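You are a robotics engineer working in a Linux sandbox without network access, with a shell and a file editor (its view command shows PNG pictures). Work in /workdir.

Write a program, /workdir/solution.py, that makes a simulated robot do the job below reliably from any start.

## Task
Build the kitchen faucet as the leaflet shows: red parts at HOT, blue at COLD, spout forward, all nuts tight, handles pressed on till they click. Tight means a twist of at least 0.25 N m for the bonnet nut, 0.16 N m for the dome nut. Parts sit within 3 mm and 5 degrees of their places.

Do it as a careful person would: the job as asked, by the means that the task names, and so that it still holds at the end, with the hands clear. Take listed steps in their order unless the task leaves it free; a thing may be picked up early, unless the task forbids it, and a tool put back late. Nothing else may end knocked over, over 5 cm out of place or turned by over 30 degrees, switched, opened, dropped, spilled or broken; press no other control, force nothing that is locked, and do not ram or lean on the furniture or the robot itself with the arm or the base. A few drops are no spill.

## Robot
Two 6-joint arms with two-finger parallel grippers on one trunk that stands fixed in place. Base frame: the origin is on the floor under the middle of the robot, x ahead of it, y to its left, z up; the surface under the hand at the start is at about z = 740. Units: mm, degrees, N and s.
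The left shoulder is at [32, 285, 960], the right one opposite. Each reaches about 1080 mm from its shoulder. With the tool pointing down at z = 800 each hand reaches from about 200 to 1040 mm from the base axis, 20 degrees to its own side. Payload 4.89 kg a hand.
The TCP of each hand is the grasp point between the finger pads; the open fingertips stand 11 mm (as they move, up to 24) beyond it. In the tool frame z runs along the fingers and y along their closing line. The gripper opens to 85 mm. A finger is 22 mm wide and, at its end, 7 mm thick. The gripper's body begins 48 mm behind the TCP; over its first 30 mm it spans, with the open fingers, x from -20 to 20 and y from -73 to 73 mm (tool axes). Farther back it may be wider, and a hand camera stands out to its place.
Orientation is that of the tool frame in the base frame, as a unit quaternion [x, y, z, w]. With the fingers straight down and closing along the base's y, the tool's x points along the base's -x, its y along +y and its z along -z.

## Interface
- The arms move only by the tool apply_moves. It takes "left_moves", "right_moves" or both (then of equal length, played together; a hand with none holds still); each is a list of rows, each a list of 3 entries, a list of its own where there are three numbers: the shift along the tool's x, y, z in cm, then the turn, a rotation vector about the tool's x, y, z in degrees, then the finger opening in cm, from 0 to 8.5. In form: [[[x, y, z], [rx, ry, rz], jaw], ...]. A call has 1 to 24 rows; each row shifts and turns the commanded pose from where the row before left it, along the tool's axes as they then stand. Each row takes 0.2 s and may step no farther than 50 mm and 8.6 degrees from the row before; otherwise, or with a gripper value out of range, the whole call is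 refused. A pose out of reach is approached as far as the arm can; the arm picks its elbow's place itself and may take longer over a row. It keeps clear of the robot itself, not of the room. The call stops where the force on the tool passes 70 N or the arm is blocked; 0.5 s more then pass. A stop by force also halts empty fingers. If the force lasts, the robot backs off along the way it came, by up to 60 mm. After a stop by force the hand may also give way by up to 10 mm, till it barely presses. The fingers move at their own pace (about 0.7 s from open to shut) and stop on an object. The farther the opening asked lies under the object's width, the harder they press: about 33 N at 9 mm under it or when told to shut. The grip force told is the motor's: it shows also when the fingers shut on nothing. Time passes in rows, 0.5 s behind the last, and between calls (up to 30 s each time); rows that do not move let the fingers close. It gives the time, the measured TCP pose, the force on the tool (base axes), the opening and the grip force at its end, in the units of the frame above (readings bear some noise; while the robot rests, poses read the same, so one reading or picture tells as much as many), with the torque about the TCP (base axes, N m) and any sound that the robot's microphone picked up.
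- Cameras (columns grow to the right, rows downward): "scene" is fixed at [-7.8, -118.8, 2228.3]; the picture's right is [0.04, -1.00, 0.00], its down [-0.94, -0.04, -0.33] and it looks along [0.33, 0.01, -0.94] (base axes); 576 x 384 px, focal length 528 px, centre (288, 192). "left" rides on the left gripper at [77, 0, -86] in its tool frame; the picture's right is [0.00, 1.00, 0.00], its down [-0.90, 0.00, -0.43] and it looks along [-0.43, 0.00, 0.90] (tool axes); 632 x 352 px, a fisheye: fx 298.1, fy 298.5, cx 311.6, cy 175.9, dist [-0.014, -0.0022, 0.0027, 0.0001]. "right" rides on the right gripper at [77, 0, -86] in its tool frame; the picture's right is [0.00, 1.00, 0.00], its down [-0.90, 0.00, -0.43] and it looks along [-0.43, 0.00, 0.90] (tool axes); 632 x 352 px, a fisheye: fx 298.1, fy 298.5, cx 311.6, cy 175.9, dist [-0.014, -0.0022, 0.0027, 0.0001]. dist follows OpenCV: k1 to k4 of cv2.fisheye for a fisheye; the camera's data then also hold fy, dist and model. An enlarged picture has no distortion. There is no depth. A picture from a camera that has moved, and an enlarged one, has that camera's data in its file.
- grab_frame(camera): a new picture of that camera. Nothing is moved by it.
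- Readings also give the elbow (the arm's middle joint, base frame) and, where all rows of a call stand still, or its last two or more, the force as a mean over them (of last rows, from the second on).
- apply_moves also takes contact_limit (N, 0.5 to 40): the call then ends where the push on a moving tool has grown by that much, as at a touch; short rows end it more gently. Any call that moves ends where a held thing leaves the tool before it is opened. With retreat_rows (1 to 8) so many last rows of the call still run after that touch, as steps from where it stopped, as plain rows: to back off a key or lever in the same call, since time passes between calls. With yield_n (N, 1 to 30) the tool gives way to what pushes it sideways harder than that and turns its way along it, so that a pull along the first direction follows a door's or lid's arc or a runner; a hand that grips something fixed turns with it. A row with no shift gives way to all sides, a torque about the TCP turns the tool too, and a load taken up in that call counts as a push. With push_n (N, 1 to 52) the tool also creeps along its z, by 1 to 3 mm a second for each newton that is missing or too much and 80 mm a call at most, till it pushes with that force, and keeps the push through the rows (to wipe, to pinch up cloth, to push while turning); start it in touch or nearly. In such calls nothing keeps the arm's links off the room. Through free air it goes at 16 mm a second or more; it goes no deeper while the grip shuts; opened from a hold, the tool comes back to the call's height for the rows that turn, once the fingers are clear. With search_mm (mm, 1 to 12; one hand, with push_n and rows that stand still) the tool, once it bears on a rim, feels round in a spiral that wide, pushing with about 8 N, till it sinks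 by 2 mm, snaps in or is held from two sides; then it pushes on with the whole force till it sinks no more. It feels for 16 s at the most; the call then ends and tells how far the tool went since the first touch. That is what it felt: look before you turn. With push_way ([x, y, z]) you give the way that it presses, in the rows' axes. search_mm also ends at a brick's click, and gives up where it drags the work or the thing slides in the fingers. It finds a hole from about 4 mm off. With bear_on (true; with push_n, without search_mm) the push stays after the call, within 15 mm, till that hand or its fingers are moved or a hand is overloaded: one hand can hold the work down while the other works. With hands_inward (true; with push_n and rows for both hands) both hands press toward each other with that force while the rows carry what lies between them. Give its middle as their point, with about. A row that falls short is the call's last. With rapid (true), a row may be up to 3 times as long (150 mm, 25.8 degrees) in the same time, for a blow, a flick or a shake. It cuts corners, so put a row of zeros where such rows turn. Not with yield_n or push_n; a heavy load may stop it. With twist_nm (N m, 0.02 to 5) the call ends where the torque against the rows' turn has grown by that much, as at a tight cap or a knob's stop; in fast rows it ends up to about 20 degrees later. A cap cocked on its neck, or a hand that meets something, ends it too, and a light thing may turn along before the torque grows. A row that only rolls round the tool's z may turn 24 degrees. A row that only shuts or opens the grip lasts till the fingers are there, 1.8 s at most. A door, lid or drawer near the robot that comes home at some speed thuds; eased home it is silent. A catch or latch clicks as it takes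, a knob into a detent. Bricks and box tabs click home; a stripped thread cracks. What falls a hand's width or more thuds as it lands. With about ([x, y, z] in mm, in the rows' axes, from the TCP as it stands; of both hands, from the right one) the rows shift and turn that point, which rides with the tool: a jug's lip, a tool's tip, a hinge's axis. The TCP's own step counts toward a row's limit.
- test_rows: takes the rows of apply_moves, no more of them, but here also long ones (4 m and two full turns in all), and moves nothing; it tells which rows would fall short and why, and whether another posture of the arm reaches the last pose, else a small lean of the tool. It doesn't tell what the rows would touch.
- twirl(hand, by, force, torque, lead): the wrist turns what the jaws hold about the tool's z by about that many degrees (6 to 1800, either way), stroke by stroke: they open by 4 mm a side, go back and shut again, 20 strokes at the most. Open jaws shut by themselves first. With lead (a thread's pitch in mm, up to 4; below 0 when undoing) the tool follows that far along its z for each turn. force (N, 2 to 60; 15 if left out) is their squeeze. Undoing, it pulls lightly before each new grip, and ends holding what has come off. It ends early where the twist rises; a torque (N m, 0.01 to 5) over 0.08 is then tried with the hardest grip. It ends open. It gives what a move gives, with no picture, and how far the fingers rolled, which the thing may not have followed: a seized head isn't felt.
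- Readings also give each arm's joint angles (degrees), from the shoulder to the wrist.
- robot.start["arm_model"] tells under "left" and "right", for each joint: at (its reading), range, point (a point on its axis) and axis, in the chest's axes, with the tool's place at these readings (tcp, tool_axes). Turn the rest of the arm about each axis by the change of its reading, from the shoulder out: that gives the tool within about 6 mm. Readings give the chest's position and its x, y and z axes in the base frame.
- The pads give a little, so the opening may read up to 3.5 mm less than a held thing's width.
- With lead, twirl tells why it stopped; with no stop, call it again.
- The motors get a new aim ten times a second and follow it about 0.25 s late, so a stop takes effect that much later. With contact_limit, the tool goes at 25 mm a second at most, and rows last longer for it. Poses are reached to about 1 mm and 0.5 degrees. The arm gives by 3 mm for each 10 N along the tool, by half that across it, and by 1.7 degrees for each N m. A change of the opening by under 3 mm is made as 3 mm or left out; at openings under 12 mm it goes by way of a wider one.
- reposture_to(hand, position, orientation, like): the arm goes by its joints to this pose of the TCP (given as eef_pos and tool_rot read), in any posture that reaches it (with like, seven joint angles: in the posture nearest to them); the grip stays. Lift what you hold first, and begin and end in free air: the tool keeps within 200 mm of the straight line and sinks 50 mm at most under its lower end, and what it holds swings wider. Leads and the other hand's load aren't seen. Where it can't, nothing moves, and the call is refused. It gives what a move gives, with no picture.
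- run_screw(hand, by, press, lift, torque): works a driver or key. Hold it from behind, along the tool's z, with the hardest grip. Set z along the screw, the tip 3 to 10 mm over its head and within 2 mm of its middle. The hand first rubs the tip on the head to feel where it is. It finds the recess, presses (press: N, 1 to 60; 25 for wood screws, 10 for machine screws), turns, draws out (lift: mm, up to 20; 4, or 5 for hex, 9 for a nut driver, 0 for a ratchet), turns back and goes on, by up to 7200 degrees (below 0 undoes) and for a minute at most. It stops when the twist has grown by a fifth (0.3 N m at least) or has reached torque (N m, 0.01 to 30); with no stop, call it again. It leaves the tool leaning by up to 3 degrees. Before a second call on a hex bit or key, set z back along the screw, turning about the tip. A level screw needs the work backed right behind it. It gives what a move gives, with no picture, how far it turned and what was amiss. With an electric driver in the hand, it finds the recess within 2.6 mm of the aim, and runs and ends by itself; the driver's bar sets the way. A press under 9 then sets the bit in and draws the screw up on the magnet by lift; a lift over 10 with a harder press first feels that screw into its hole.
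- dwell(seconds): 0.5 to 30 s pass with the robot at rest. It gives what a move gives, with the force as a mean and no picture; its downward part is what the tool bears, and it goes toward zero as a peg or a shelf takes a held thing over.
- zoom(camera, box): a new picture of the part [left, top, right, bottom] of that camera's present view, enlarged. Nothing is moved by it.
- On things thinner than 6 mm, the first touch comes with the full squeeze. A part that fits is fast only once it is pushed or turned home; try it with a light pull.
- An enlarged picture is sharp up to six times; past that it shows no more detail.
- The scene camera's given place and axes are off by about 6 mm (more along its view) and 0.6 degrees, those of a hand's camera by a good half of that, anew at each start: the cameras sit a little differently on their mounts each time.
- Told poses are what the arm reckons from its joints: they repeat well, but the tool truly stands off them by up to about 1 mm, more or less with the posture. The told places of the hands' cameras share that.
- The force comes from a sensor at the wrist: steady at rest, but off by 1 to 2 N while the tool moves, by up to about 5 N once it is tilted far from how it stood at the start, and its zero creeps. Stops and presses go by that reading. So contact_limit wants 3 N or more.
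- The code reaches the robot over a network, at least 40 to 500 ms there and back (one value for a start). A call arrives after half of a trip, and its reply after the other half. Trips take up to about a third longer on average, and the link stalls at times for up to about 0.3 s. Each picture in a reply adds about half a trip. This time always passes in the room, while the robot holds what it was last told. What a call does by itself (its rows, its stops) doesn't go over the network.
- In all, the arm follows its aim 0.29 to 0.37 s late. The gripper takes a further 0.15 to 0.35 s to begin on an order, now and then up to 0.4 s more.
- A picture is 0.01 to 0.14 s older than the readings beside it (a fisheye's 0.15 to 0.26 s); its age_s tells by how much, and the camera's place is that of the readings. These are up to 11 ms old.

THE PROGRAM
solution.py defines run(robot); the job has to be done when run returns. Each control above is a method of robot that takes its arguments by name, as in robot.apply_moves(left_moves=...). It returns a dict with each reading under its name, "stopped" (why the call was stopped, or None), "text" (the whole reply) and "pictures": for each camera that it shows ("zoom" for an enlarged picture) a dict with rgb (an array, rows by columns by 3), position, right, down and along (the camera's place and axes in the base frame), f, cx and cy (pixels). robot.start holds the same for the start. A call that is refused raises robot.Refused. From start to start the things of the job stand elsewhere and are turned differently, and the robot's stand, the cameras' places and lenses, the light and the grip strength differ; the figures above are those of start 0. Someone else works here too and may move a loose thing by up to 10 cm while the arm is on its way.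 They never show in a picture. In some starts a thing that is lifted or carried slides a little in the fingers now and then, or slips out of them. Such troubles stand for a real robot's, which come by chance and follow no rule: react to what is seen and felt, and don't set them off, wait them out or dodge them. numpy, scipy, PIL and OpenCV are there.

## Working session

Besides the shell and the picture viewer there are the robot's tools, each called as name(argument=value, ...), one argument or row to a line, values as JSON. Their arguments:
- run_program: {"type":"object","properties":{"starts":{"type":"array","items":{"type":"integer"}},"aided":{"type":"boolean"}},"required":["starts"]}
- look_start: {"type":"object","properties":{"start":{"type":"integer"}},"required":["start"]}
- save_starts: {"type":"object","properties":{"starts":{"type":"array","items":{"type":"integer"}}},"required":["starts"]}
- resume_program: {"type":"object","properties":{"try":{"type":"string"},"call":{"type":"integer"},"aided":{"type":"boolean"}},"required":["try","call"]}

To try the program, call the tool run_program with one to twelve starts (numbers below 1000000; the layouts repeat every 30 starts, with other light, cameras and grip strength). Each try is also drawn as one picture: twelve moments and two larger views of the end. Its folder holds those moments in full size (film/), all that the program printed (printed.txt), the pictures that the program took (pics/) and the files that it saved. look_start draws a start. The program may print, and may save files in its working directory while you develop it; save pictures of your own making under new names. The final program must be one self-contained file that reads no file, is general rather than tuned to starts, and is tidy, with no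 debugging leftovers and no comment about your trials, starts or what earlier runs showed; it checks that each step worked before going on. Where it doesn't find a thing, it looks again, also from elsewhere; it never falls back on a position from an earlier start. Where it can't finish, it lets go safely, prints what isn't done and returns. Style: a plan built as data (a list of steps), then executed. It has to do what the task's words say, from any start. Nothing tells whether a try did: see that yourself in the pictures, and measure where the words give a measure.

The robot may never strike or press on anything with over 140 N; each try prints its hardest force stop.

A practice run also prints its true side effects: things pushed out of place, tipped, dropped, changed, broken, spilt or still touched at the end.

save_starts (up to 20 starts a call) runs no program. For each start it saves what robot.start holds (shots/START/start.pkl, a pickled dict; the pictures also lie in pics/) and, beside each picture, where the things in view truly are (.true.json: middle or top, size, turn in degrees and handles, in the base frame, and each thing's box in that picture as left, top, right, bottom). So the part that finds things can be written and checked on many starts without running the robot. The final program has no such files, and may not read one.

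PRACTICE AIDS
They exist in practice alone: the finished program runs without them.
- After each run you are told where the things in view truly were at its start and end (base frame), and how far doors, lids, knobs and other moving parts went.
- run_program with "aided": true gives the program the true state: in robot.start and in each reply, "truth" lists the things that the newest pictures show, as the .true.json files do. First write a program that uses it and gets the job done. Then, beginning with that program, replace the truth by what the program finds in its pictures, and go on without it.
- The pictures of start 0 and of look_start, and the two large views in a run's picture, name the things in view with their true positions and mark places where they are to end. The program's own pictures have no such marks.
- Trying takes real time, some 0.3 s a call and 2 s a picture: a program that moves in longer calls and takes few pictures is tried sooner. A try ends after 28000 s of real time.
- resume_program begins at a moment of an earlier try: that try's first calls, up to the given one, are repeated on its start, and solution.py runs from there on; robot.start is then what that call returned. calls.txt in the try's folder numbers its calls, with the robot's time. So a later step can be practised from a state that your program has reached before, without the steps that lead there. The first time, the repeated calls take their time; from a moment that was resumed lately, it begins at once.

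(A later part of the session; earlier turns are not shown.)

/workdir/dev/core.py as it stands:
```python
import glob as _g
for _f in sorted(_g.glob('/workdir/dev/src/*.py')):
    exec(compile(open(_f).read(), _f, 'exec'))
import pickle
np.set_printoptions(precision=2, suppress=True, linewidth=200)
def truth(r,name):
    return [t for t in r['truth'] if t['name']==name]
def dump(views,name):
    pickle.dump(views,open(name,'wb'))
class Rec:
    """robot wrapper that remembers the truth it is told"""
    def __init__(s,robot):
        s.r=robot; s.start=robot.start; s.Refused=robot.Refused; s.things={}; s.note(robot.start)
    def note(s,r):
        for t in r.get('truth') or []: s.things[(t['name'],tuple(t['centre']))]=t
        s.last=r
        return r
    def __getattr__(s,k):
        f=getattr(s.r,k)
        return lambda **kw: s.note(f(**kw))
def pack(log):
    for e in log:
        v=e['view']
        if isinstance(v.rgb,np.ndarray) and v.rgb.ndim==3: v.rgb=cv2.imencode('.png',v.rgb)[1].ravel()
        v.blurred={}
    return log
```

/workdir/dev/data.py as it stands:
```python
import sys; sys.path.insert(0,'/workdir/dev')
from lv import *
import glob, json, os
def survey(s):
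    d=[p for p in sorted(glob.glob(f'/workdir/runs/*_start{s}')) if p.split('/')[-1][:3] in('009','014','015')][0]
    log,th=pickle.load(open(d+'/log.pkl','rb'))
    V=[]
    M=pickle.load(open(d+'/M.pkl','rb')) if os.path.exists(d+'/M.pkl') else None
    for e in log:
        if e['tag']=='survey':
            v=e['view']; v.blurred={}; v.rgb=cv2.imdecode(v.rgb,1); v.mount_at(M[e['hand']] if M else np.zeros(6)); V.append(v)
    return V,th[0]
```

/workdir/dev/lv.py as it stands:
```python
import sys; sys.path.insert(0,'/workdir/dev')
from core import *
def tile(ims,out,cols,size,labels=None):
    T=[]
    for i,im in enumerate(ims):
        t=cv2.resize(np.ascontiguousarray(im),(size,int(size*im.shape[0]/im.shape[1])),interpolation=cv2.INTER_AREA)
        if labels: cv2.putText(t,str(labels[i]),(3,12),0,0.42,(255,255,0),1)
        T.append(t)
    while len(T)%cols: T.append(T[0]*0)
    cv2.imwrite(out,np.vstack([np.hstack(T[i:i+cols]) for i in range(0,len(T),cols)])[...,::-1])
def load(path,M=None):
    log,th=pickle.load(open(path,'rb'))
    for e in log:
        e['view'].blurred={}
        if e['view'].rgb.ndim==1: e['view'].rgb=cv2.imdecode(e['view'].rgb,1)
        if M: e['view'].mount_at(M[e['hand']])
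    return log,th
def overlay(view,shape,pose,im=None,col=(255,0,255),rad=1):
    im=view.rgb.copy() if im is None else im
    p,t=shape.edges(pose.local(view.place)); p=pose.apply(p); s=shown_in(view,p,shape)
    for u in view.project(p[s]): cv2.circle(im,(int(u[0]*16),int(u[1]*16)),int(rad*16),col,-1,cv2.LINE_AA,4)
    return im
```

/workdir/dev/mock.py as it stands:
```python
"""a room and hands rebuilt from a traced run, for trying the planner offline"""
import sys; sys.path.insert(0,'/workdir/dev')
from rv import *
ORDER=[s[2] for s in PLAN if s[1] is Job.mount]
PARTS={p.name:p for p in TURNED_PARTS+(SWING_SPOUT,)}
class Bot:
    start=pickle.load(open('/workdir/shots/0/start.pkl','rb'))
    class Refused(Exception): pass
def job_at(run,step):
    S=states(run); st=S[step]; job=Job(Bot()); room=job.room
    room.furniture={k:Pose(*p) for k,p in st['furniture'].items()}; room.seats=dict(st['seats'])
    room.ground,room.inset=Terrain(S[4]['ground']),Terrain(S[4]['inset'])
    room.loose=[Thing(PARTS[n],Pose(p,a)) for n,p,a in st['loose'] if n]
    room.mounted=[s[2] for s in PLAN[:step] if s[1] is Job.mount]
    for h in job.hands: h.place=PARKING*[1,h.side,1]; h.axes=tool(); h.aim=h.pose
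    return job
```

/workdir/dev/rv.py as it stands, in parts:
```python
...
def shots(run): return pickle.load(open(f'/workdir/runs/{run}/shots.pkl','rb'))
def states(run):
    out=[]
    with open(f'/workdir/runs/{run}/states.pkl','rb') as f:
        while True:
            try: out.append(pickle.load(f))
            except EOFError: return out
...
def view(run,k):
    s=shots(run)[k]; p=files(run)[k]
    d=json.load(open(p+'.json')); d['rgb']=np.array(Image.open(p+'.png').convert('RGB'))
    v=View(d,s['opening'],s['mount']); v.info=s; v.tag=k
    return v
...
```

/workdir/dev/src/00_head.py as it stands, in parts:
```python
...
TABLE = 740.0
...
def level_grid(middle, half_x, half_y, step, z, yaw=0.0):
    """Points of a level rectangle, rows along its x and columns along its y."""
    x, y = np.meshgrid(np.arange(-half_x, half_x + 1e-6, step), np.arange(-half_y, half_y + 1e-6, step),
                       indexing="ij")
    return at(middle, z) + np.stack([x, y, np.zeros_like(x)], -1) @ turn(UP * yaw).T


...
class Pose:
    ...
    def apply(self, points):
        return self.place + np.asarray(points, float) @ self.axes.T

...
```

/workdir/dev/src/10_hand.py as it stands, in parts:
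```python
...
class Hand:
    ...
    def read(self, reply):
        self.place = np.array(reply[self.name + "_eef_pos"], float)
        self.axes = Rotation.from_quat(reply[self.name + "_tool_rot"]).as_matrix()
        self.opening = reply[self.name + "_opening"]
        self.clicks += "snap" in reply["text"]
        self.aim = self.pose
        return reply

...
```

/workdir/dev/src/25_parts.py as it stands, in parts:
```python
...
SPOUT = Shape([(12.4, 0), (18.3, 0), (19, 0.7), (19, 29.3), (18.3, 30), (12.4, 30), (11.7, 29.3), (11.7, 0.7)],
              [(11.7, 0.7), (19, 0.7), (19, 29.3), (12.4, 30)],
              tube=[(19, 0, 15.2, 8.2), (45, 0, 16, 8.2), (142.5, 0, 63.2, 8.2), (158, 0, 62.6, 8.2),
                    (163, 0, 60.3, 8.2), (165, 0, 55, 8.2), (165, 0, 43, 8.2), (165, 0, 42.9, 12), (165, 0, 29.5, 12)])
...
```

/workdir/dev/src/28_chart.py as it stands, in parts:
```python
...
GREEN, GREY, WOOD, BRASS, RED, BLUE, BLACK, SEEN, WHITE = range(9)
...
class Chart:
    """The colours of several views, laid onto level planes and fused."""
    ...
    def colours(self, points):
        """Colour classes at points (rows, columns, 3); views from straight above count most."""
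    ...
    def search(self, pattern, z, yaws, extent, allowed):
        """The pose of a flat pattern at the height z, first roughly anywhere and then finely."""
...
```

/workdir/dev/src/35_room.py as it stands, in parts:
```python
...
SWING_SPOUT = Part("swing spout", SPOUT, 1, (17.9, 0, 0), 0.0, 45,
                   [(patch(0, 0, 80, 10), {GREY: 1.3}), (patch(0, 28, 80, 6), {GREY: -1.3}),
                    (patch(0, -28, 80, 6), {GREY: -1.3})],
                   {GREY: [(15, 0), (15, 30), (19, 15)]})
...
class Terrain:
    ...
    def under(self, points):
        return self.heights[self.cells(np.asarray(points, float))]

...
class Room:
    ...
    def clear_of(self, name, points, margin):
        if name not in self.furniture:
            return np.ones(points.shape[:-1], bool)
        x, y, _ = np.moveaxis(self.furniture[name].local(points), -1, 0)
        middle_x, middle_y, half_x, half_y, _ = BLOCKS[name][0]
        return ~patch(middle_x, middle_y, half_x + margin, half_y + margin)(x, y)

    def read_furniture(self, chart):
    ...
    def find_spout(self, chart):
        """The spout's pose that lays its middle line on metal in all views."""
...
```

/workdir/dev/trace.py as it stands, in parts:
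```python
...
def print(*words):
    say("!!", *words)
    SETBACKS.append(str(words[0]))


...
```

```bash
cd /workdir; cat dev/src/60_plan*; cat dev/build.py; cat dev/trace.py
```

```text
# ---------------------------------------------------------------- the plan

BONNET_TORQUE, DOME_TORQUE = 0.38, 0.26
ATTEMPTS = 6

VALVES = ("HOT", "COLD")
WASHERS = [Fitting(SEAT_WASHER, seat, 812.3, 794.0) for seat in VALVES]
CARTRIDGES = [Fitting(part, seat, 800.0, 800.0) for part, seat in zip((HOT_CARTRIDGE, COLD_CARTRIDGE), VALVES)]
BONNETS = [Fitting(BONNET_NUT, seat, 810.0, 804.7) for seat in VALVES]
COVERS = [Fitting(VALVE_COVER, seat, 790.0, 790.0) for seat in VALVES]
HANDLES = [Fitting(part, seat, 833.4, 832.0) for part, seat in zip((HOT_HANDLE, COLD_HANDLE), VALVES)]
LOWER_RING = Fitting(SLIP_RING, "POST", 791.0, 790.0)
SPOUT_ON_POST = Fitting(SWING_SPOUT, "POST", 794.0, 794.0)
UPPER_RING = Fitting(SLIP_RING, "POST", 825.5, 824.4)
DOME_ON_POST = Fitting(DOME_NUT, "POST", 833.3, 828.5)


def named(fitting):
    return f"the {fitting.part.name} at {fitting.seat}"


def mounting(fitting):
    return f"mount {named(fitting)}", Job.mount, fitting


PLAN = [
    ("look over the table", Job.survey),
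    ("calibrate the left camera", Job.calibrate, 0),
    ("calibrate the right camera", Job.calibrate, 1),
    ("chart the table", Job.read_overview),
    *map(mounting, WASHERS + CARTRIDGES),
    *[step for nut in BONNETS for step in (mounting(nut), (f"tighten {named(nut)}", Job.tighten, nut, BONNET_TORQUE))],
    *map(mounting, COVERS),
    *[step for handle in HANDLES for step in (mounting(handle), (f"press {named(handle)}", Job.press, handle))],
    mounting(LOWER_RING),
    ("clear the way for the spout", Job.clear_way, SPOUT_ON_POST),
    *map(mounting, (SPOUT_ON_POST, UPPER_RING, DOME_ON_POST)),
    (f"tighten {named(DOME_ON_POST)}", Job.tighten, DOME_ON_POST, DOME_TORQUE),
    ("aim the spout forward", Job.aim, SPOUT_ON_POST),
    ("try that the dome nut has stayed tight", Job.tighten, DOME_ON_POST, DOME_TORQUE),
    ("see that the spout has stayed forward", Job.aim, SPOUT_ON_POST),
]


def carry_out(job, title, action, *arguments):
    """Tries a step; after a setback it frees the hands, looks over the table and tries again."""
    for count in range(ATTEMPTS):
        job.retrying = count > 0
        try:
            if job.retrying:
                job.free_hands()
                job.survey()
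            action(job, *arguments)
            return True
        except (Setback, job.robot.Refused) as setback:
            print(f"{title}: {setback}")
    return False


def run(robot):
    job = Job(robot)
    left_over = list(itertools.dropwhile(lambda step: carry_out(job, *step), PLAN))
    with contextlib.suppress(Setback, robot.Refused):
        job.free_hands()
    print("Not done: " + "; ".join(step[0] for step in left_over) if left_over else "The faucet is built.")
import glob, sys
text = "".join(open(f).read() for f in sorted(glob.glob("/workdir/dev/src/*.py")))
for extra in sys.argv[1:]:
    text += f"\n{extra}\n" if "=" in extra else open(f"/workdir/dev/{extra}.py").read()
compile(text, "solution.py", "exec")
open("/workdir/solution.py", "w").write(text)
print(len(text.splitlines()), "lines")


# ---------------------------------------------------------------- development trace
import os, pickle, resource, time, traceback
np.set_printoptions(precision=1, suppress=True, linewidth=250)
NOW = {"t": 0.0, "calls": 0, "truth": {}, "pics": 0}
SHOTS, RESUME, STOP = [], None, 99


LOG, MOVES = open("log.txt", "w"), open("moves.txt", "w")
_print, SETBACKS = print, []


def say(*words):
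    _print(f"[{NOW['t']:.0f}s c{NOW['calls']}]", *words, flush=True, file=LOG)


def print(*words):
    say("!!", *words)
    SETBACKS.append(str(words[0]))


def show(p):
    return f"{p.place} tilt {p.tilt:.1f} m {p.match:.2f}"


def true_near(name, place):
    ts = NOW["truth"].get(name, [])
    if not ts:
        return ""
    t = min(ts, key=lambda t: gap(t["centre"], place))
    return f"true {t['centre']} tilt {t['tilt']}"


class Traced:
    def __init__(self, robot):
        self.robot, self.start, self.Refused = robot, robot.start, robot.Refused

    def __getattr__(self, name):
        def call(**kw):
            NOW["calls"] += 1
            try:
                r = getattr(self.robot, name)(**kw)
            except self.robot.Refused as e:
                say("REFUSED", name, str(e)[:200]); raise
            NOW["t"] = r.get("time_s", NOW["t"]) or NOW["t"]
            for hand in getattr(NOW.get("job"), "hands", []):
                rows = kw.get(hand.name + "_moves")
                if name == "apply_moves" and rows or name == "twirl" and kw["hand"] == hand.name:
                    sent = hand.aim
                    for row in rows or []:
                        sent = sent.carrying(Pose(10 * np.array(row[0]), turn(row[1])))
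                    _print(NOW["calls"], r["time_s"], hand.name, len(rows or []), "aim", sent.place, "off", r[hand.name + "_eef_pos"] - sent.place,
                           "jaw", round(hand.jaw, 1), r[hand.name + "_opening"], "F", r[hand.name + "_wrist_force"], r[hand.name + "_grasp_force"],
                           {k: v for k, v in kw.items() if "moves" not in k} or "", (r["stopped"] or "")[:70], file=MOVES, flush=True)
            if r.get("truth"):
                seen = {}
                for t in r["truth"]:
                    seen.setdefault(t["name"], []).append(t)
                NOW["truth"].update(seen)
            if name == "test_rows" and "fall short" in r["text"]:
                say("   test:", r["text"][:170])
            elif name == "twirl" or r.get("stopped") and "force on the tool changed" not in r["stopped"]:
                say("   stop:", name, str(r["stopped"])[:170], *[l for l in r["text"].split("\n") if l.startswith(("fingers rolled", "strokes"))])
            for line in r["text"].split("\n"):
                if line.startswith("heard"):
                    say("   ", line)
            return r
        return call


def trace(owner, name, report):
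    get = owner.get if isinstance(owner, dict) else lambda k: owner.__dict__[k]
    inner = get(name)
    static = isinstance(inner, staticmethod)
    f = inner.__func__ if static else inner

    def outer(*a, **k):
        t = time.process_time()
        r = f(*a, **k)
        text = report(r, *a, **k)
        if text:
            say(text, f"(cpu {time.process_time() - t:.0f})" if time.process_time() - t > 8 else "")
        return r
    if isinstance(owner, dict):
        owner[name] = outer
    else:
        setattr(owner, name, staticmethod(outer) if static else outer)


def shot(view, hand, point, radius):
    view.tag = len(SHOTS)
    _print(NOW["calls"], "view", view.tag, hand.name, "place", view.tool_place, "aim", hand.aim.place, file=MOVES, flush=True)
    SHOTS.append(dict(call=NOW["calls"], hand=hand.name, mount=hand.mount, opening=view.opening, point=point,
                      held=hand.load and (hand.load.name, hand.held.place, hand.held.axes)))


def tags(views):
    return "v" + ",".join(str(v.tag) for v in views)


G = globals()
trace(Hand, "look", shot)
trace(G, "solve_mount", lambda r, s: f"  mount {np.round(r * 100)} from {len(s)}")
trace(Room, "read_parts", lambda r, room, c: "  chart " + " ".join(f"{k}{p.place[:2]}{p.match:.2f}" for k, p in room.furniture.items()) + " | " + " ".join(
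    f"{t.part.name.replace(' ', '_') if t.part else 'STRAY'}{t.pose.place[:2].round()}{t.pose.match:.2f}" for t in room.loose))
trace(Job, "inspect", lambda r, j, part, g, *a: f"  inspect {show(r[0])} {true_near(part.name, r[0].place)}")
trace(Job, "straddle", lambda r, j, th, v, o: f"  straddle {r.name} {show(th.pose)} tool {r.place} yaw {yaw_of(r.axes):.0f} tilt {angle_between(r.pose.axis, -UP):.0f} jaw {r.jaw:.0f} v{len(SHOTS) - 1}")
trace(Job, "grasp", lambda r, j, *a: f"  grasp open {r.opening} held {r.held.place} m {r.held.match:.2f} slant {angle_between(r.held.axis, -UP):.0f} able {[h.name for h in j.able]}")
trace(Job, "set_down", lambda r, j, h: f"  set down {show(j.room.loose[-1].pose)} tool tilt {angle_between(h.pose.axis, -UP):.0f} yaw {yaw_of(h.axes):.0f}")
trace(Job, "sight_seat", lambda r, j, h, f: f"  seat {j.room.seats[f.seat]} yaw {yaw_of(h.axes):.0f} v{len(SHOTS) - 1}")
trace(Job, "watch", lambda r, j, h: f"   watch {show(r)} held {h.held.place} v{len(SHOTS) - 1}")
trace(Job, "lower", lambda r, j, h, level: f"  lower {'ok' if r else 'STUCK'} {h.load_pose.place}")
trace(Job, "sits", lambda r, j, f, level: f"  sits {r} {true_near(f.part.name, j.room.seats[f.seat])}")
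trace(G, "fit_pose", lambda r, s, p, v: f"   fit {show(r)} {tags(v)}")
trace(G, "fit_swing", lambda r, p, v: f"   swing {show(r)} off {heading(p.local(r.apply(tube_point(140)))):.1f} {tags(v)}")
trace(G, "fit_fixture", lambda r, f, v: f"   fixture {show(r)} moved {gap(r.place, f.pose.place):.1f} {tags(v)}")
import sys
trace(G, "judged", lambda r, part, p, v: sys._getframe(2).f_code.co_name in ("sits",) and f"   {sys._getframe(2).f_code.co_name}? {show(r)} raw {p.match:.2f} {tags(v)}")
trace(G, "seek", lambda r, s, p, v, *a, **k: sys._getframe(2).f_code.co_name == "straddle" and f"   last {show(r)} moved {gap(r.place, p.place):.1f} {tags(v)}")
trace(Pilot, "approach", lambda r, p, o, *a: None if r else f"  NO OPTION of {len(o)}")
_carry_out, _run = carry_out, run


def carry_out(job, title, *rest):
    NOW["job"], NOW["step"] = job, NOW.get("step", -1) + 1
    if RESUME and NOW["step"] < RESUME["step"]:
        if rest[0] is Job.mount:
            job.room.mounted.append(rest[1])
        return True
    if RESUME and NOW["step"] == RESUME["step"]:
        for hand, mount, jaw in zip(job.hands, RESUME["mounts"], RESUME["jaws"]):
            hand.mount, hand.jaw = mount, jaw
        job.room.furniture = {k: Pose(*p) for k, p in RESUME["furniture"].items()}
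        job.room.seats = RESUME["seats"]
        job.room.ground, job.room.inset = Terrain(RESUME["ground"]), Terrain(RESUME["inset"])
        parts = {p.name: p for p in TURNED_PARTS + (SWING_SPOUT,)}
        job.room.loose = [Thing(parts[n], Pose(p, a)) for n, p, a in RESUME["loose"] if n]
    if NOW["step"] >= STOP:
        return False
    say("==", title)
    with open("states.pkl", "ab") as f:
        room = job.room
        pickle.dump(dict(title=title, step=NOW["step"], ground=room.ground.heights.astype(np.float16) if NOW["step"] == 4 else None,
                         inset=room.inset.heights.astype(np.float16) if NOW["step"] == 4 else None, call=NOW["calls"], mounts=[h.mount for h in job.hands], jaws=[h.jaw for h in job.hands],
                         furniture={k: (p.place, p.axes) for k, p in room.furniture.items()}, seats=dict(room.seats),
                         loose=[(t.part and t.part.name, t.pose.place, t.pose.axes) for t in room.loose]), f)
    return _carry_out(job, title, *rest)


def run(robot):
    global RESUME
    began = time.time()
    traced = Traced(robot)
    if "arm_model" not in robot.start:
        RESUME = pickle.load(open("/workdir/dev/resume.pkl", "rb"))
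        traced.start = {**pickle.load(open("/workdir/shots/0/start.pkl", "rb")), **{k: v for k, v in robot.dwell(seconds=0.5).items() if k != "pictures"}}
        NOW["calls"] = RESUME["call"] + 1
    try:
        _run(traced)
    except Exception:
        say(traceback.format_exc())
        _print(traceback.format_exc()[-700:])
    pickle.dump(SHOTS, open("shots.pkl", "wb"))
    _print(f"{len(SETBACKS) - 1} setbacks; {SETBACKS[-1][:60] if SETBACKS else ''}; real {time.time() - began:.0f} cpu {time.process_time():.0f} MB {resource.getrusage(0).ru_maxrss >> 10}")
```

```bash
cd /workdir; tail -n 42 dev/src/35_room.py; head -n 20 dev/src/40_motion.py
```

```text
        colours = layers[6]
        coloured = colours[..., [BRASS, RED, BLUE]].sum(-1) + colours[..., BLACK] * (grid[..., 2] < DECK)
        odd = np.where(self.clear_of("body", grid, 16), colours[..., SEEN] - colours[..., GREEN] - colours[..., WOOD],
                       coloured * ~self.clear_of("body", grid, -4))
        blobs, count = ndimage.label(ndimage.binary_opening((odd > 0.7) & free, np.ones((3, 3))))
        for blob in (grid[blobs == k + 1] for k in range(count)):
            if 35 < len(blob) < 1000 and self.inset.under(blob).min() > 14:
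                note(Thing(None, self.standing_at(blob.mean(0)), WASHER if len(blob) < 120 else BONNET))

    def standing_at(self, place, match=0.0):
        return Pose(at(place, np.percentile(self.ground.under(level_grid(place, 8, 8, 2.0, TABLE)), 70)), match=match)

    def find_spout(self, chart):
        """The spout's pose that lays its middle line on metal in all views."""
        bar = chart.search(SWING_SPOUT.pattern, TABLE + 40, (-90, 84), 90,
                           lambda grid: self.clear_of("body", grid, 8) & (self.inset.under(grid) > 25))
        near = sorted(zip(chart.views, chart.classes), key=lambda pair: gap(pair[0].place, bar.place))[:5]
        metals = [classes[..., [GREY, BLACK, SEEN]] @ np.float32([1, 0.5, -0.5]) / 255 + 0.5 for _, classes in near]
        points = np.vstack([SPOUT.skeleton[1:], circle_points([(15.5, 4), (15.5, 26)], 8)])

        def fit(pose, sigma):
            blurred = [cv2.GaussianBlur(metal, (0, 0), sigma) for metal in metals]

            def moved(twist):
                return pose.moved(twist * [1, 1, 1, 0.02, 0.01, 0.01])

            def misfit(twist):
                placed = moved(twist).apply(points)
                return np.concatenate([1 - ndimage.map_coordinates(image, view.project(placed).T[::-1], order=1, cval=0.5)
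                                       for (view, _), image in zip(near, blurred)])

            result = least_squares(misfit, np.zeros(6), max_nfev=30)
            return Pose(moved(result.x).place, moved(result.x).axes, 1 - float(result.fun.mean()))

        fits = []
        for yaw, roll in itertools.product((0, 180), (-80, 0, 80)):
            axes = bar.axes @ turn(UP * yaw) @ turn([roll, 0, 0]) @ turn([0, 12, 0])
            pose = Pose(at(bar.place, TABLE + (35 if roll == 0 else 20)) - axes @ [75, 0, 36], axes)
            for sigma in (7.0, 3.5, 1.5):
                pose = fit(pose, sigma)
            fits.append(pose)
        return best_of(fits)


# ---------------------------------------------------------------- moving about

PARKING = np.array([380.0, 520.0, 1080.0])
FLIGHT_LEVEL = TABLE + 120.0
CARRY_LEVEL = TABLE + 52.0
RETREAT = 45.0


@functools.cache
def gripper_points(*openings):
    """Points all through the gripper at these openings, its camera and its flange, in the tool's axes."""
    boxes = [box for opening in openings for box in finger_boxes(opening)[:-1]]
    boxes += [finger_boxes(85.0)[-1], ([55, -28, -125], [100, 28, -72]), ([-42, -42, -200], [42, 42, -110])]
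    points = []
    for low, high in boxes:
        step = 3.5 if high[2] > 0 else 12.0
        ticks = [np.linspace(a, b, int((b - a) / step) + 2) for a, b in zip(low, high)]
        points.append(np.stack(np.meshgrid(*ticks), -1).reshape(-1, 3))
```

```bash
cd /workdir; grep -v test: runs/025_start70/log.txt | grep -n -B14 -A14 '!! mount' | cut -c1-260 | head -80; grep -h '!!' runs/025_start*/log.txt | cut -c1-200
```

```text
1-[0s c0] == look over the table
2-[55s c38]   chart body[542.  16.]1.02 board[304. 116.]0.80 rest[ 486. -338.]0.82 leaflet[710.  52.]1.02 | swing_spout[ 500. -221.]0.80 hot_handle[ 298. -206.]1.18 cold_handle[390. 322.]1.16 bonnet_nut[328. -90.]0.97 bonnet_nut[596. 268.]0.96 hot_cartridge[ 3
3-[55s c38] == calibrate the left camera
4-[104s c63]   mount [-87.  89.  33.  24.  22. -20.] from 9 
5-[104s c63] == calibrate the right camera
6-[151s c89]   mount [-324.  230.  321.    2.  -19.   24.] from 9 
7-[151s c89] == chart the table
8-[151s c89]   chart body[546.  16.]1.04 board[302. 116.]0.85 rest[ 492. -336.]0.83 leaflet[712.  50.]1.08 | swing_spout[ 504. -219.]0.80 hot_handle[ 302. -204.]1.18 cold_handle[390. 320.]1.17 bonnet_nut[332. -88.]0.97 bonnet_nut[596. 266.]0.95 hot_cartridge[ 
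9-[151s c89] == mount the seat washer at HOT
10-[165s c95]    fit [397.1 129.1 739.7] tilt 0.0 m 0.96 v30,31 
11-[165s c95]   inspect [397.1 129.1 739.7] tilt 0.0 m 0.96 true [398.0, 130.0, 743.0] tilt 0 
12-[169s c98]    last [397.3 129.3 739.7] tilt 0.0 m 0.97 moved 0.2 v32 
13-[174s c99]   straddle right [397.2 129.2 739.7] tilt 0.0 m 0.96 tool [397.  128.9 765.1] yaw -60 tilt 0 jaw 33 v32 
14:[177s c101] !! mount the seat washer at HOT: the fingers do not hold the seat washer
15-[242s c145]   chart body[544.  16.]1.04 board[302. 116.]0.83 rest[ 492. -336.]0.85 leaflet[712.  48.]1.08 | swing_spout[ 504. -219.]0.80 hot_handle[ 302. -204.]1.17 cold_handle[388. 320.]1.19 bonnet_nut[332. -88.]0.97 bonnet_nut[596. 266.]0.95 hot_cartridge
16-[256s c151]    fixture [547.6 116.2 790. ] tilt 0.0 m 0.91 moved 0.3 v45,46 
17-[262s c157]    fit [552.5 113.1 787.5] tilt 0.0 m 0.00 v47,48 
18-[262s c157]   inspect [552.5 113.1 787.5] tilt 0.0 m 0.00 true [393.0, 72.0, 743.0] tilt 0 
19-[262s c157]   sits False true [393.0, 72.0, 743.0] tilt 0 
20-[272s c163]    fit [391.9  71.4 739.8] tilt 0.0 m 0.99 v49,50 
21-[272s c163]   inspect [391.9  71.4 739.8] tilt 0.0 m 0.99 true [393.0, 72.0, 743.0] tilt 0 
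22-[276s c166]    last [391.7  71.4 739.8] tilt 0.0 m 0.99 moved 0.2 v51 
23-[283s c169]   straddle right [391.9  71.4 739.6] tilt 0.0 m 0.99 tool [392.4  71.4 765.7] yaw -0 tilt 0 jaw 33 v51 
24-[286s c171]   grasp open 17.3 held [ 0.4  0.1 26.1] m 0.80 slant 0 able ['left', 'right'] 
25-[292s c176]    fixture [547.6 116.5 790. ] tilt 0.0 m 0.99 moved 0.5 v53 
26-[292s c176]   seat [547.6 116.5 790. ] yaw -2 v53 
27-[295s c178]    watch [547.3 116.2 817.1] tilt 0.2 m 0.77 held [ 0.3  0.3 26.1] v54 
28-[299s c181]    watch [547.6 116.8 812.6] tilt 0.2 m 0.73 held [ 0.7  0.3 26.1] v55 
[1366s c766] !! The faucet is built.
[1458s c689] !! The faucet is built.
[844s c398] !! mount the hot handle at HOT: the hot handle slipped out of the right hand
[1215s c645] !! mount the swing spout at POST: the swing spout slipped out of the right hand
[1412s c758] !! mount the swing spout at POST: the swing spout is no longer where it was seen
[1934s c1006] !! The faucet is built.
[177s c101] !! mount the seat washer at HOT: the fingers do not hold the seat washer
[1484s c752] !! The faucet is built.
[248s c163] !! mount the hot cartridge at HOT: the hot cartridge slipped out of the right hand
[638s c362] !! mount the bonnet nut at COLD: the bonnet nut slipped out of the right hand
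[1560s c844] !! The faucet is built.
[1404s c720] !! The faucet is built.
[702s c404] !! mount the valve cover at COLD: the valve cover slipped out of the right hand
[1296s c795] !! The faucet is built.
[287s c203] !! mount the cold cartridge at COLD: the cold cartridge slipped out of the left hand
[1431s c844] !! The faucet is built.
```

```bash
cd /workdir; grep -v test: runs/025_start69/log.txt | sed -n '/clear the way/,/mount the slip ring at POST/p' | cut -c1-230 | head -90
```

```text
[1177s c628] == clear the way for the spout
[1177s c628] == mount the swing spout at POST
[1190s c635]    fit [ 492.5 -371.1  763. ] tilt 92.9 m 0.56 v176,177 
[1190s c635]   inspect [ 492.5 -371.1  763. ] tilt 92.9 m 0.56 true [406.0, -370.0, 755.0] tilt 96 
[1201s c638]    last [ 490.6 -371.2  763. ] tilt 92.9 m 0.68 moved 1.9 v178 
[1208s c641]   straddle right [ 492.  -371.6  763.1] tilt 95.8 m 0.71 tool [ 449.4 -356.   775.2] yaw 21 tilt 43 jaw 32 v178 
[1210s c643]   grasp open 18.0 held [-29.  -11.2  31.3] m 0.57 slant 53 able ['left', 'right'] 
[1215s c645]    stop: apply_moves stopped in row 6 (right hand): the held thing left the tool; the commanded pose is now the measured one
[1215s c645] !! mount the swing spout at POST: the swing spout slipped out of the right hand
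[1278s c689]   chart body[474.  16.]1.05 board[272. 106.]0.85 rest[ 476. -412.]0.88 leaflet[634.  66.]1.10 | swing_spout[-114.  898.]0.70 slip_ring[272. 142.]1.00 dome_nut[342. 454.]0.99 STRAY[ 432. -370.]0.00 
[1291s c695]    sits? [471.8  15.2 789.9] tilt 0.0 m 0.28 raw 0.28 v192,193 
[1291s c695]    sits? [472.1  15.8 790.4] tilt 5.4 m 0.36 raw 0.36 v192,193 
[1299s c701]    fit [456.5  -6.9 836. ] tilt 71.4 m 0.04 v194,195 
[1299s c701]   inspect [456.5  -6.9 836. ] tilt 71.4 m 0.04 true [421.0, -372.0, 755.0] tilt 90 
[1299s c701]   sits False true [421.0, -372.0, 755.0] tilt 90 
[1325s c711]    fit [-111.7  895.6 -526.9] tilt 117.0 m 0.00 v196,197 
[1325s c711]   inspect [-111.7  895.6 -526.9] tilt 117.0 m 0.00 true [421.0, -372.0, 755.0] tilt 90 
[1388s c749]   chart body[474.  16.]1.07 board[272. 108.]0.83 rest[ 478. -410.]0.86 leaflet[634.  64.]1.09 | swing_spout[ 506. -369.]0.74 slip_ring[270. 142.]0.98 dome_nut[344. 454.]0.98 
[1401s c755]    fit [ 507.9 -369.   761.8] tilt 92.2 m 0.70 v210,211 
[1401s c755]   inspect [ 507.9 -369.   761.8] tilt 92.2 m 0.70 true [421.0, -372.0, 755.0] tilt 90 
[1412s c758]    last [ 505.3 -368.9  761.8] tilt 92.2 m 0.89 moved 2.6 v212 
[1412s c758] !! mount the swing spout at POST: the swing spout is no longer where it was seen
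[1475s c801]   chart body[474.  16.]1.08 board[272. 106.]0.86 rest[ 476. -412.]0.85 leaflet[634.  64.]1.10 | swing_spout[ 507. -370.]0.76 slip_ring[272. 142.]1.00 dome_nut[342. 454.]0.98 
[1487s c807]    sits? [471.9  15.3 789.4] tilt 0.0 m 0.29 raw 0.29 v225,226 
[1487s c807]    sits? [472.5  15.6 788.1] tilt 2.8 m 0.33 raw 0.33 v225,226 
[1495s c813]    fit [483.4  22.1 771. ] tilt 22.0 m 0.17 v227,228 
[1495s c813]   inspect [483.4  22.1 771. ] tilt 22.0 m 0.17 true [421.0, -372.0, 755.0] tilt 90 
[1495s c813]   sits False true [421.0, -372.0, 755.0] tilt 90 
[1509s c819]    fit [ 508.8 -368.7  759.7] tilt 88.9 m 0.77 v229,230 
[1509s c819]   inspect [ 508.8 -368.7  759.7] tilt 88.9 m 0.77 true [421.0, -372.0, 755.0] tilt 90 
[1521s c823]    last [ 508.7 -368.5  759.7] tilt 88.9 m 0.89 moved 0.2 v231 
[1527s c825]   straddle right [ 508.7 -368.8  759.6] tilt 89.9 m 0.81 tool [ 465.5 -357.9  772.7] yaw -156 tilt 39 jaw 25 v231 
[1529s c827]   grasp open 18.0 held [32.2 10.2 30.8] m 0.72 slant 51 able ['left', 'right'] 
[1544s c832]   set down [ 471.5 -280.7  746.8] tilt 21.0 m 0.72 tool tilt 32 yaw -160 
[1552s c838]    fit [ 472.  -278.6  742.9] tilt 12.6 m 0.82 v233,234 
[1552s c838]   inspect [ 472.  -278.6  742.9] tilt 12.6 m 0.82 true [391.0, -306.0, 766.0] tilt 12 
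[1561s c841]    last [ 472.  -278.8  742.9] tilt 12.6 m 0.97 moved 0.2 v235 
[1565s c842]   straddle right [ 472.  -278.9  742.2] tilt 12.5 m 0.85 tool [ 408.6 -301.7  768. ] yaw -160 tilt 12 jaw 32 v235 
[1567s c844]   grasp open 18.0 held [60.1  2.7 39.6] m 0.85 slant 1 able ['left', 'right'] 
[1584s c851]    fixture [474.1  15.8 790. ] tilt 0.0 m 0.86 moved 0.2 v237 
[1584s c851]   seat [474.1  15.8 790. ] yaw 177 v237 
[1587s c853]    watch [475.1  18.3 843.6] tilt 5.4 m 0.97 held [60.6 -0.3 37.2] v238 
[1590s c855]    watch [474.   15.3 842.2] tilt 0.9 m 0.98 held [60.8 -0.1 36.1] v239 
[1597s c858]    watch [473.2  15.9 792.2] tilt 1.5 m 0.98 held [59.7  0.2 38. ] v240 
[1597s c858]   lower ok [473.2  15.9 792.2] 
[1607s c866]    sits? [473.3  15.7 793.9] tilt 0.0 m 0.64 raw 0.64 v241,242 
[1607s c866]   sits True true [394.0, 22.0, 829.0] tilt 3 
[1607s c866] == mount the slip ring at POST
```

```bash
cd /workdir; grep -v test: runs/025_start96/log.txt | sed -n '/clear the way/,/mount the slip ring at POST/p' | cut -c1-230 | head -90; cat dev/t_kin.py
```

```text
[957s c587] == clear the way for the spout
[957s c587] == mount the swing spout at POST
[976s c596]    fit [ 774.8 -333.1  757.8] tilt 89.4 m 0.76 v170,171 
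[976s c596]   inspect [ 774.8 -333.1  757.8] tilt 89.4 m 0.76 true [859.0, -312.0, 755.0] tilt 90 
[990s c600]    last [ 775.  -333.1  757.8] tilt 89.4 m 0.86 moved 0.2 v172 
[994s c601]   straddle right [ 774.8 -332.9  758.2] tilt 88.7 m 0.72 tool [ 835.6 -313.1  773.1] yaw 16 tilt 27 jaw 25 v172 
[995s c603]   grasp open 18.0 held [64.   5.7 14.3] m 0.54 slant 65 able ['left', 'right'] 
[1008s c609]   set down [ 570.3 -298.9  755.1] tilt 20.4 m 0.54 tool tilt 47 yaw 20 
[1015s c615]    fit [ 565.  -276.3  755.5] tilt 33.5 m 0.15 v174,175 
[1015s c615]   inspect [ 565.  -276.3  755.5] tilt 33.5 m 0.15 true [647.0, -244.0, 755.0] tilt 90 
[1061s c653]   chart body[734.   8.]1.16 board[556. -32.]0.90 rest[ 804. -378.]0.86 leaflet[916. -16.]1.12 | swing_spout[ 568. -277.]0.89 slip_ring[558. -66.]0.97 dome_nut[774. 320.]0.99 
[1073s c659]    fit [ 566.4 -276.6  758.8] tilt 89.4 m 0.75 v188,189 
[1073s c659]   inspect [ 566.4 -276.6  758.8] tilt 89.4 m 0.75 true [647.0, -244.0, 755.0] tilt 90 
[1082s c662]    last [ 566.3 -277.7  758.8] tilt 89.4 m 0.85 moved 1.1 v190 
[1086s c663]   straddle right [ 566.3 -277.1  759. ] tilt 90.1 m 0.74 tool [ 622.3 -246.4  774.2] yaw 25 tilt 28 jaw 32 v190 
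[1087s c665]   grasp open 18.0 held [64.   4.8 15.1] m 0.62 slant 66 able ['left', 'right'] (cpu 15)
[1101s c671]   set down [ 592.7 -257.4  754.5] tilt 19.7 m 0.62 tool tilt 48 yaw -80 
[1108s c677]    fit [ 595.  -256.7  741.7] tilt 12.6 m 0.75 v192,193 
[1108s c677]   inspect [ 595.  -256.7  741.7] tilt 12.6 m 0.75 true [596.0, -341.0, 766.0] tilt 12 
[1115s c680]    last [ 596.1 -256.1  741.7] tilt 12.6 m 1.00 moved 1.3 v194 
[1120s c683]   straddle right [ 594.9 -256.5  741.9] tilt 12.6 m 0.80 tool [ 595.4 -334.4  770.5] yaw -88 tilt 12 jaw 32 v194 
[1122s c685]   grasp open 17.6 held [70.6 -0.9 44.2] m 0.99 slant 1 able ['left', 'right'] 
[1134s c691]    fixture [734.8   8.4 790. ] tilt 0.0 m 0.88 moved 0.9 v196 
[1134s c691]   seat [734.8   8.4 790. ] yaw 167 v196 
[1136s c693]    watch [734.1   7.8 841.7] tilt 1.1 m 0.98 held [70.1  0.3 43.6] v197 
[1142s c696]    watch [734.    8.9 793.9] tilt 2.4 m 0.98 held [69.1 -0.2 44.4] v198 
[1142s c696]   lower ok [734.    8.9 793.9] 
[1150s c704]    sits? [734.3   8.8 794. ] tilt 0.0 m 0.63 raw 0.63 v199,200 
[1150s c704]   sits True true [658.0, 26.0, 829.0] tilt 3 
[1150s c704] == mount the slip ring at POST
import sys; sys.path.insert(0,'/workdir/dev')
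from mock import *
import time
np.set_printoptions(precision=1,suppress=True,linewidth=200)
j=Job(Bot())
for h in j.hands: print(h.wrist(h.place,h.axes)[0], h.twist(h.place,h.axes), Bot.start[h.name+'_joint angles'], h.strain(h.place,h.axes))
t=time.time(); g=grips(SWING_SPOUT); print(len(g),time.time()-t)
side=lying(SPOUT,turn([0,2,0])@turn([90,0,0]),np.zeros(3))
out=[]
for c,grip in g:
    p=side.carrying(grip)
    if p.axis[2]<-0.63:
        clear=p.apply(gripper_points(24.9,17.9))[:,2].min()
        if clear>-1: out.append((c,clear,grip.apply([0,0,20]),angle_between(p.axis,-UP),angle_between(grip.axis,-UP),grip.axes[0,0],[(round(cc,1),round(lying(SPOUT,a@grip.axes.T,np.zeros(3)).carrying(grip).apply(gripper_points(26.9))[:,2].min(),1)) for cc,a in stances(SWING_SPOUT,grip.inverse)][:4]))
for o in sorted(out,key=lambda o:o[0])[:14]: print(*[np.round(x,1).tolist() for x in o])
print(sorted(round(c,1) for c,gr in g if is_straight(SWING_SPOUT,gr))[:20])
```

```bash
cd /workdir; cat dev/mock.py dev/rv.py dev/pairs.py; cat dev/t_room.py | head -40
```

```text
"""a room and hands rebuilt from a traced run, for trying the planner offline"""
import sys; sys.path.insert(0,'/workdir/dev')
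from rv import *
ORDER=[s[2] for s in PLAN if s[1] is Job.mount]
PARTS={p.name:p for p in TURNED_PARTS+(SWING_SPOUT,)}
class Bot:
    start=pickle.load(open('/workdir/shots/0/start.pkl','rb'))
    class Refused(Exception): pass
def job_at(run,step):
    S=states(run); st=S[step]; job=Job(Bot()); room=job.room
    room.furniture={k:Pose(*p) for k,p in st['furniture'].items()}; room.seats=dict(st['seats'])
    room.ground,room.inset=Terrain(S[4]['ground']),Terrain(S[4]['inset'])
    room.loose=[Thing(PARTS[n],Pose(p,a)) for n,p,a in st['loose'] if n]
    room.mounted=[s[2] for s in PLAN[:step] if s[1] is Job.mount]
    for h in job.hands: h.place=PARKING*[1,h.side,1]; h.axes=tool(); h.aim=h.pose
    return job
"""views of a traced run"""
import sys, json; sys.path.insert(0,'/workdir/dev')
from lv import *
from PIL import Image
import functools, glob
@functools.cache
def shots(run): return pickle.load(open(f'/workdir/runs/{run}/shots.pkl','rb'))
def states(run):
    out=[]
    with open(f'/workdir/runs/{run}/states.pkl','rb') as f:
        while True:
            try: out.append(pickle.load(f))
            except EOFError: return out
@functools.cache
def files(run): return sorted((f[:-5] for f in glob.glob(f'/workdir/runs/{run}/pics/*_zoom.json')),key=lambda f:int(f.split('/')[-1].split('_')[0]))
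def view(run,k):
    s=shots(run)[k]; p=files(run)[k]
    d=json.load(open(p+'.json')); d['rgb']=np.array(Image.open(p+'.png').convert('RGB'))
    v=View(d,s['opening'],s['mount']); v.info=s; v.tag=k
    return v
def sheet(items,out,cols=4,size=380):
    tile([view(r,k).rgb for r,k in items],out,cols,size,[f'{r[-2:]} v{k}' for r,k in items])
"""stereo inspections in traced runs: run, step title, view numbers, fitted place, truth"""
import sys,re; sys.path.insert(0,'/workdir/dev')
from rv import *
import os
def logname(run): return f'/workdir/runs/{run}/'+('log.txt' if os.path.exists(f'/workdir/runs/{run}/log.txt') else 'printed.txt')
def vec(s): return np.array(s.replace(',',' ').split(),float)
def records(run):
    out=[]; title=None; L=open(logname(run)).read().split('\n')
    for i,l in enumerate(L):
        if '] == ' in l: title=l.split('== ')[1]; nth=sum(('== '+title) in x for x in L[:i])
        m=re.search(r'(fit|swing) \[(.*?)\] tilt (\S+) m (\S+) .*v(\d+),(\d+)',l)
        if m:
            nxt=[x for x in L[i+1:i+4] if 'inspect' in x or 'sits' in x or 'straddle' in x]
            t=re.search(r'true \[(.*?)\] tilt (\S+)',nxt[0]) if nxt else None
            kind='sits' if nxt and 'sits' in nxt[0] else 'inspect' if nxt and 'inspect' in nxt[0] else 'work'
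            out.append(dict(run=run,title=title,nth=nth,place=vec(m[2]),tilt=float(m[3]),match=float(m[4]),views=(int(m[5]),int(m[6])),kind=kind,
                            true=vec(t[1]) if t else None,true_tilt=float(t[2]) if t else None,said=bool(nxt) and 'sits True' in nxt[0]))
    return out
import sys; sys.path.insert(0,'/workdir/dev')
from data import *
import time
NAMES={'body':'faucet body','board':'washer board','rest':'spout rest','leaflet':'leaflet'}
def check(V,th,s):
    t=time.time(); C=Chart(V); R=Room(); R.read_furniture(C); t1=time.time(); R.read_parts(C); t2=time.time()
    out=[]
    for k,p in R.furniture.items():
        T=[t for t in th if t['name']==NAMES[k]]
        c=p.apply([96.5,0,0]) if k=='leaflet' else p.place
        out.append(f"{k} {p.match:.2f}"+(f" d{gap(c,T[0]['centre']):.0f} a{wrap(heading(p.axes[:,0])-T[0]['yaw']-90):.0f}" if T else ''))
    o2=[]
    for x in R.loose:
        if x.part is None: o2.append(f'STRAY {x.pose.place} {x.pose.match:.2f}'); continue
        T=[t for t in th if t['name']==x.part.name]
        if x.part is SWING_SPOUT:
            o2.append(f"spout {x.pose.match:.2f} d{(x.pose.apply([78,0,36.5])-T[0]['centre']).round()} tilt {x.pose.tilt:.0f}/{T[0]['tilt']} a{wrap(heading(x.pose.axes[:,0])-T[0]['yaw']+90):.0f}")
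        else:
            d=min(gap(x.pose.place,t['centre']) for t in T); o2.append(f"{x.part.name[:6]} {x.pose.match:.2f}"+(f" !!{d:.0f}" if d>12 else ''))
    print(s,f'{t1-t:.1f}+{t2-t1:.1f}s',len(R.loose),'; '.join(out),'\n    ','; '.join(o2),flush=True)
    return C,R
if __name__=='__main__':
    for s in map(int,sys.argv[1:]):
        V,th=survey(s); check(V,th,s)
```

```bash
cd /workdir; cat > dev/t_sp8.py <<'EOF'
import sys; sys.path.insert(0,'/workdir/dev')
from mock import *
import core
np.set_printoptions(precision=1,suppress=True,linewidth=200)
run='025_start69'
S=shots(run)
ks=[k for k,s in enumerate(S) if 645<s['call']<=689]
print(ks)
j=job_at(run,21)
print(states(run)[21]['title'])
C=Chart([view(run,k) for k in ks])
j.room.read_furniture(C)
inner=j.room.find_spout.__func__.__globals__
bo=inner['best_of']
def best(ps):
    ps=list(ps)
    for p in ps: print(p.place,p.apply(SPOUT.middle),round(p.tilt),round(p.match,2))
    return bo(ps)
inner['best_of']=best
print(j.room.find_spout(C).place)
print(C.search(SWING_SPOUT.pattern, TABLE + 40, (-90, 84), 90,lambda grid: j.room.clear_of("body", grid, 8) & (j.room.inset.under(grid) > 25)))
EOF
python3 dev/t_sp8.py
```

```text
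[180, 181, 182, 183, 184, 185, 186, 187, 188, 189, 190, 191]
mount the slip ring at POST
[ -37.5  835.2 -182.6] [ -49.9  768.1 -243.4] 158 0.7
[  2.  778.1 -24.9] [ -15.4  782.9 -114.4] 115 0.7
[-114.1  898.2 -524.4] [-128.   887.1 -613.9] 122 0.7
[124.8 282.2 560.1] [118.8 353.9 504. ] 161 0.7
[173.6 348.1 778.5] [156.  353.  689.1] 109 0.7
[122.1 419.4 584.6] [136.3 508.8 573.1] 55 0.69
[-114.1  898.2 -524.4]
Pose(place=array([180., 540., 780.]), axes=array([[ 0.2,  1. ,  0. ],
       [-1. ,  0.2,  0. ],
       [ 0. ,  0. ,  1. ]]), match=0.5634540915489197)
```

```bash
cd /workdir; cat >> dev/t_sp8.py <<'EOF'
grid=level_grid([600,0],500,720,2.0,TABLE+40)
col=C.colours(grid)
img=np.dstack([col[...,GREY],col[...,GREEN],col[...,BLACK]+0.5*col[...,WOOD]])
img=(np.clip(img,0,1)*255).astype(np.uint8)
ok=(j.room.inset.under(grid)>25).astype(np.uint8)
img[cv2.morphologyEx(ok,cv2.MORPH_GRADIENT,np.ones((3,3)))>0]=255
top=img[::-1,::-1]
v=cv2.resize(C.views[0].rgb,(721,int(721*C.views[0].rgb.shape[0]/C.views[0].rgb.shape[1])))
Image.fromarray(np.vstack([top,v])).save('/tmp/ch.png')
EOF
python3 dev/t_sp8.py >/dev/null
```

```text
(no output)
```

View /tmp/ch.png

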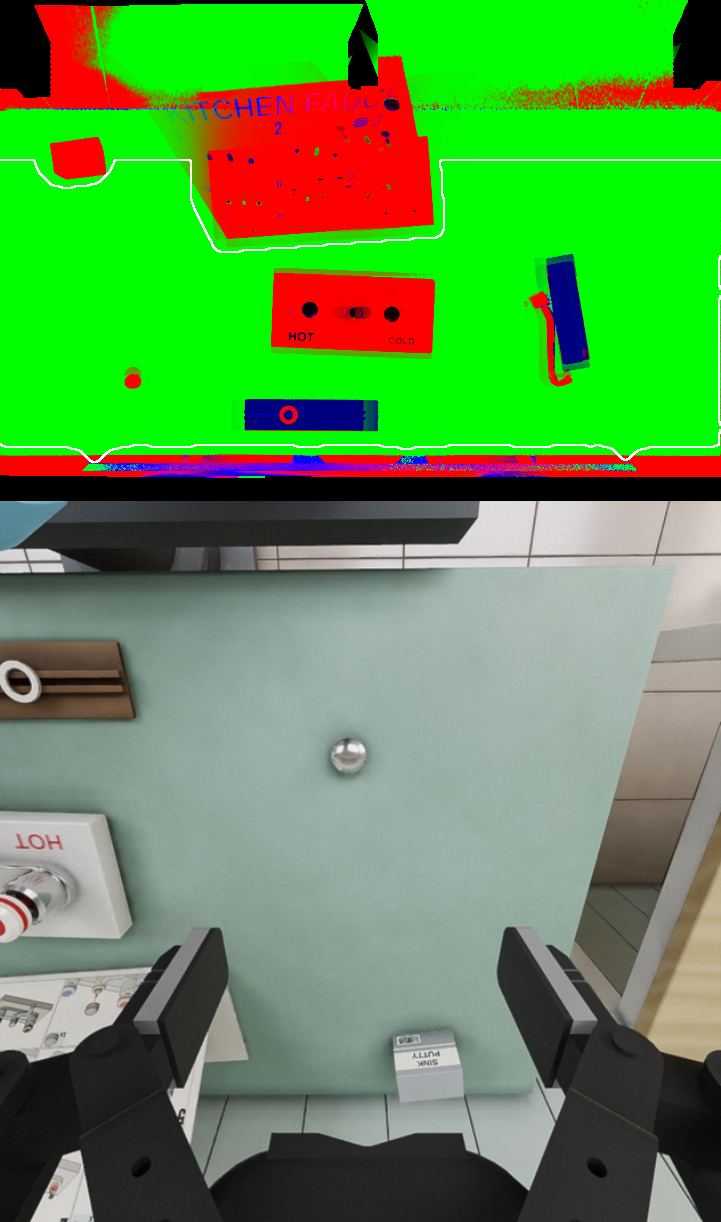

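```bash
cd /workdir; cat > dev/t_slips.py <<'EOF'
import glob,re,os
for d in sorted(glob.glob('/workdir/runs/0[12]*_start*')):
    f=d+'/log.txt'
    if not os.path.exists(f) or not os.path.exists(d+'/moves.txt'): continue
    L=[l for l in open(f).read().split('\n') if 'test:' not in l]
    M={int(l.split()[0]):l for l in open(d+'/moves.txt').read().split('\n') if l and ' aim ' in l and ' view ' not in l}
    for i,l in enumerate(L):
        if 'slipped out' in l:
            g=[x for x in L[:i] if 'grasp open' in x][-1]; s=[x for x in L[:i] if 'straddle' in x][-1]
            t=lambda x:int(re.match(r'\[(\d+)s c(\d+)',x)[1]); c=lambda x:int(re.match(r'\[(\d+)s c(\d+)',x)[2])
            m=M.get(c(l),'')
            v=re.search(r'aim \[(.*?)\] off \[(.*?)\]',m)
            pos=[round(float(a)+float(b)) for a,b in zip(v[1].split(),v[2].split())] if v else None
            print(d[-11:],l.split('the ')[-2][:16],'dt',t(l)-t(g),'calls',c(l)-c(g),'from',re.search(r'tool (\[.*?\])',s)[1],'at',pos,re.search(r'row \d+',L[i-1]) and re.search(r'row \d+',L[i-1])[0])
EOF
python3 dev/t_slips.py
```

```text
022_start47 swing spout slip dt 3 calls 2 from [ 734.3 -327.6  770.6] at [661, -153, 889] None
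022_start48 bonnet nut slipp dt 3 calls 2 from [ 505.4 -131.7  766.9] at [533, 27, 890] row 12
022_start48 swing spout slip dt 6 calls 2 from [ 468.6 -415.8  769.3] at [467, -122, 861] row 24
022_start49 hot handle slipp dt 3 calls 2 from [ 320.4 -175.7  769.1] at [352, -136, 821] row 6
024_start62 hot cartridge sl dt 3 calls 2 from [ 362.1 -112.1  783.7] at [419, -23, 835] row 8
024_start64 cold cartridge s dt 6 calls 2 from [380.7 372.4 783.3] at [602, -131, 884] row 24
024_start64 valve cover slip dt 5 calls 2 from [652.2 204.7 775.2] at [618, 124, 881] row 16
024_start64 valve cover slip dt 3 calls 2 from [ 343.7 -292.4  776.1] at [357, -285, 828] row 5
025_start69 hot handle slipp dt 4 calls 2 from [ 289.5 -244.2  769. ] at [331, -166, 821] row 8
025_start69 swing spout slip dt 5 calls 2 from [ 449.4 -356.   775.2] at [451, -350, 829] row 6
025_start71 hot cartridge sl dt 4 calls 2 from [ 375.5 -252.   783.4] at [443, -117, 851] row 10
025_start71 bonnet nut slipp dt 3 calls 2 from [ 424.2 -320.   766.8] at [429, -313, 830] row 6
025_start94 valve cover slip dt 2 calls 2 from [ 343.3 -292.3  775.5] at [352, -287, 828] row 5
025_start96 cold cartridge s dt 3 calls 2 from [543.2 192.1 783.6] at [679, -33, 870] row 13
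```

```bash
cd /workdir; for r in 022_start47 022_start48; do echo $r; grep -v test: runs/$r/log.txt | sed -n '/swing spout slipped/,/mount the slip ring at POST/p' | grep -v 'sits?\|   fit\|watch' | cut -c1-210 | head -16; done
```

```text
022_start47
[872s c527] !! mount the swing spout at POST: the swing spout slipped out of the right hand
[926s c572]   chart body[610.  54.]1.11 board[350.  -8.]0.86 rest[ 580. -336.]0.90 leaflet[766. 126.]1.14 | swing_spout[ 715. -219.]0.79 slip_ring[344. -44.]1.00 dome_nut[424. 316.]0.99 
[939s c578]   sits True true [634.0, -205.0, 766.0] tilt 12 
[939s c578] == mount the slip ring at POST
022_start48
[1215s c706] !! mount the swing spout at POST: the swing spout slipped out of the right hand
[1273s c751]   chart body[526. 146.]1.12 board[254. 110.]0.87 rest[ 414. -320.]0.88 leaflet[650. 144.]1.13 | swing_spout[ 493. -211.]0.79 slip_ring[250.  76.]0.98 dome_nut[284. 474.]0.99 
[1298s c764]   inspect [526.4 143.3 771.5] tilt 6.9 m 0.20 true [467.0, -132.0, 766.0] tilt 12 
[1298s c764]   sits False true [467.0, -132.0, 766.0] tilt 12 
[1315s c772]   inspect [ 491.9 -213.8  742.4] tilt 10.9 m 0.67 true [467.0, -132.0, 766.0] tilt 12 
[1322s c775]    straddle? [ 491.6 -214.   742.4] tilt 10.9 m 0.68 raw 0.68 v219 
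[1326s c776]   straddle right [ 491.9 -214.   742.6] tilt 11.0 m 0.24 tool [ 472.8 -150.8  769. ] yaw 108 tilt 11 jaw 32 v219 
[1328s c778]   grasp open 18.1 held [59.6  0.5 38.5] m 0.97 slant 0 able ['left', 'right'] 
[1336s c783]    fixture [525.8 145.8 790. ] tilt 0.0 m 0.78 moved 0.3 v221 
[1336s c783]   seat [525.8 145.8 790. ] yaw -174 v221 
[1344s c788]   lower ok [527.  145.1 795.4] 
[1353s c796]   sits True true [446.0, 139.0, 829.0] tilt 3 
[1353s c796] == mount the slip ring at POST
```

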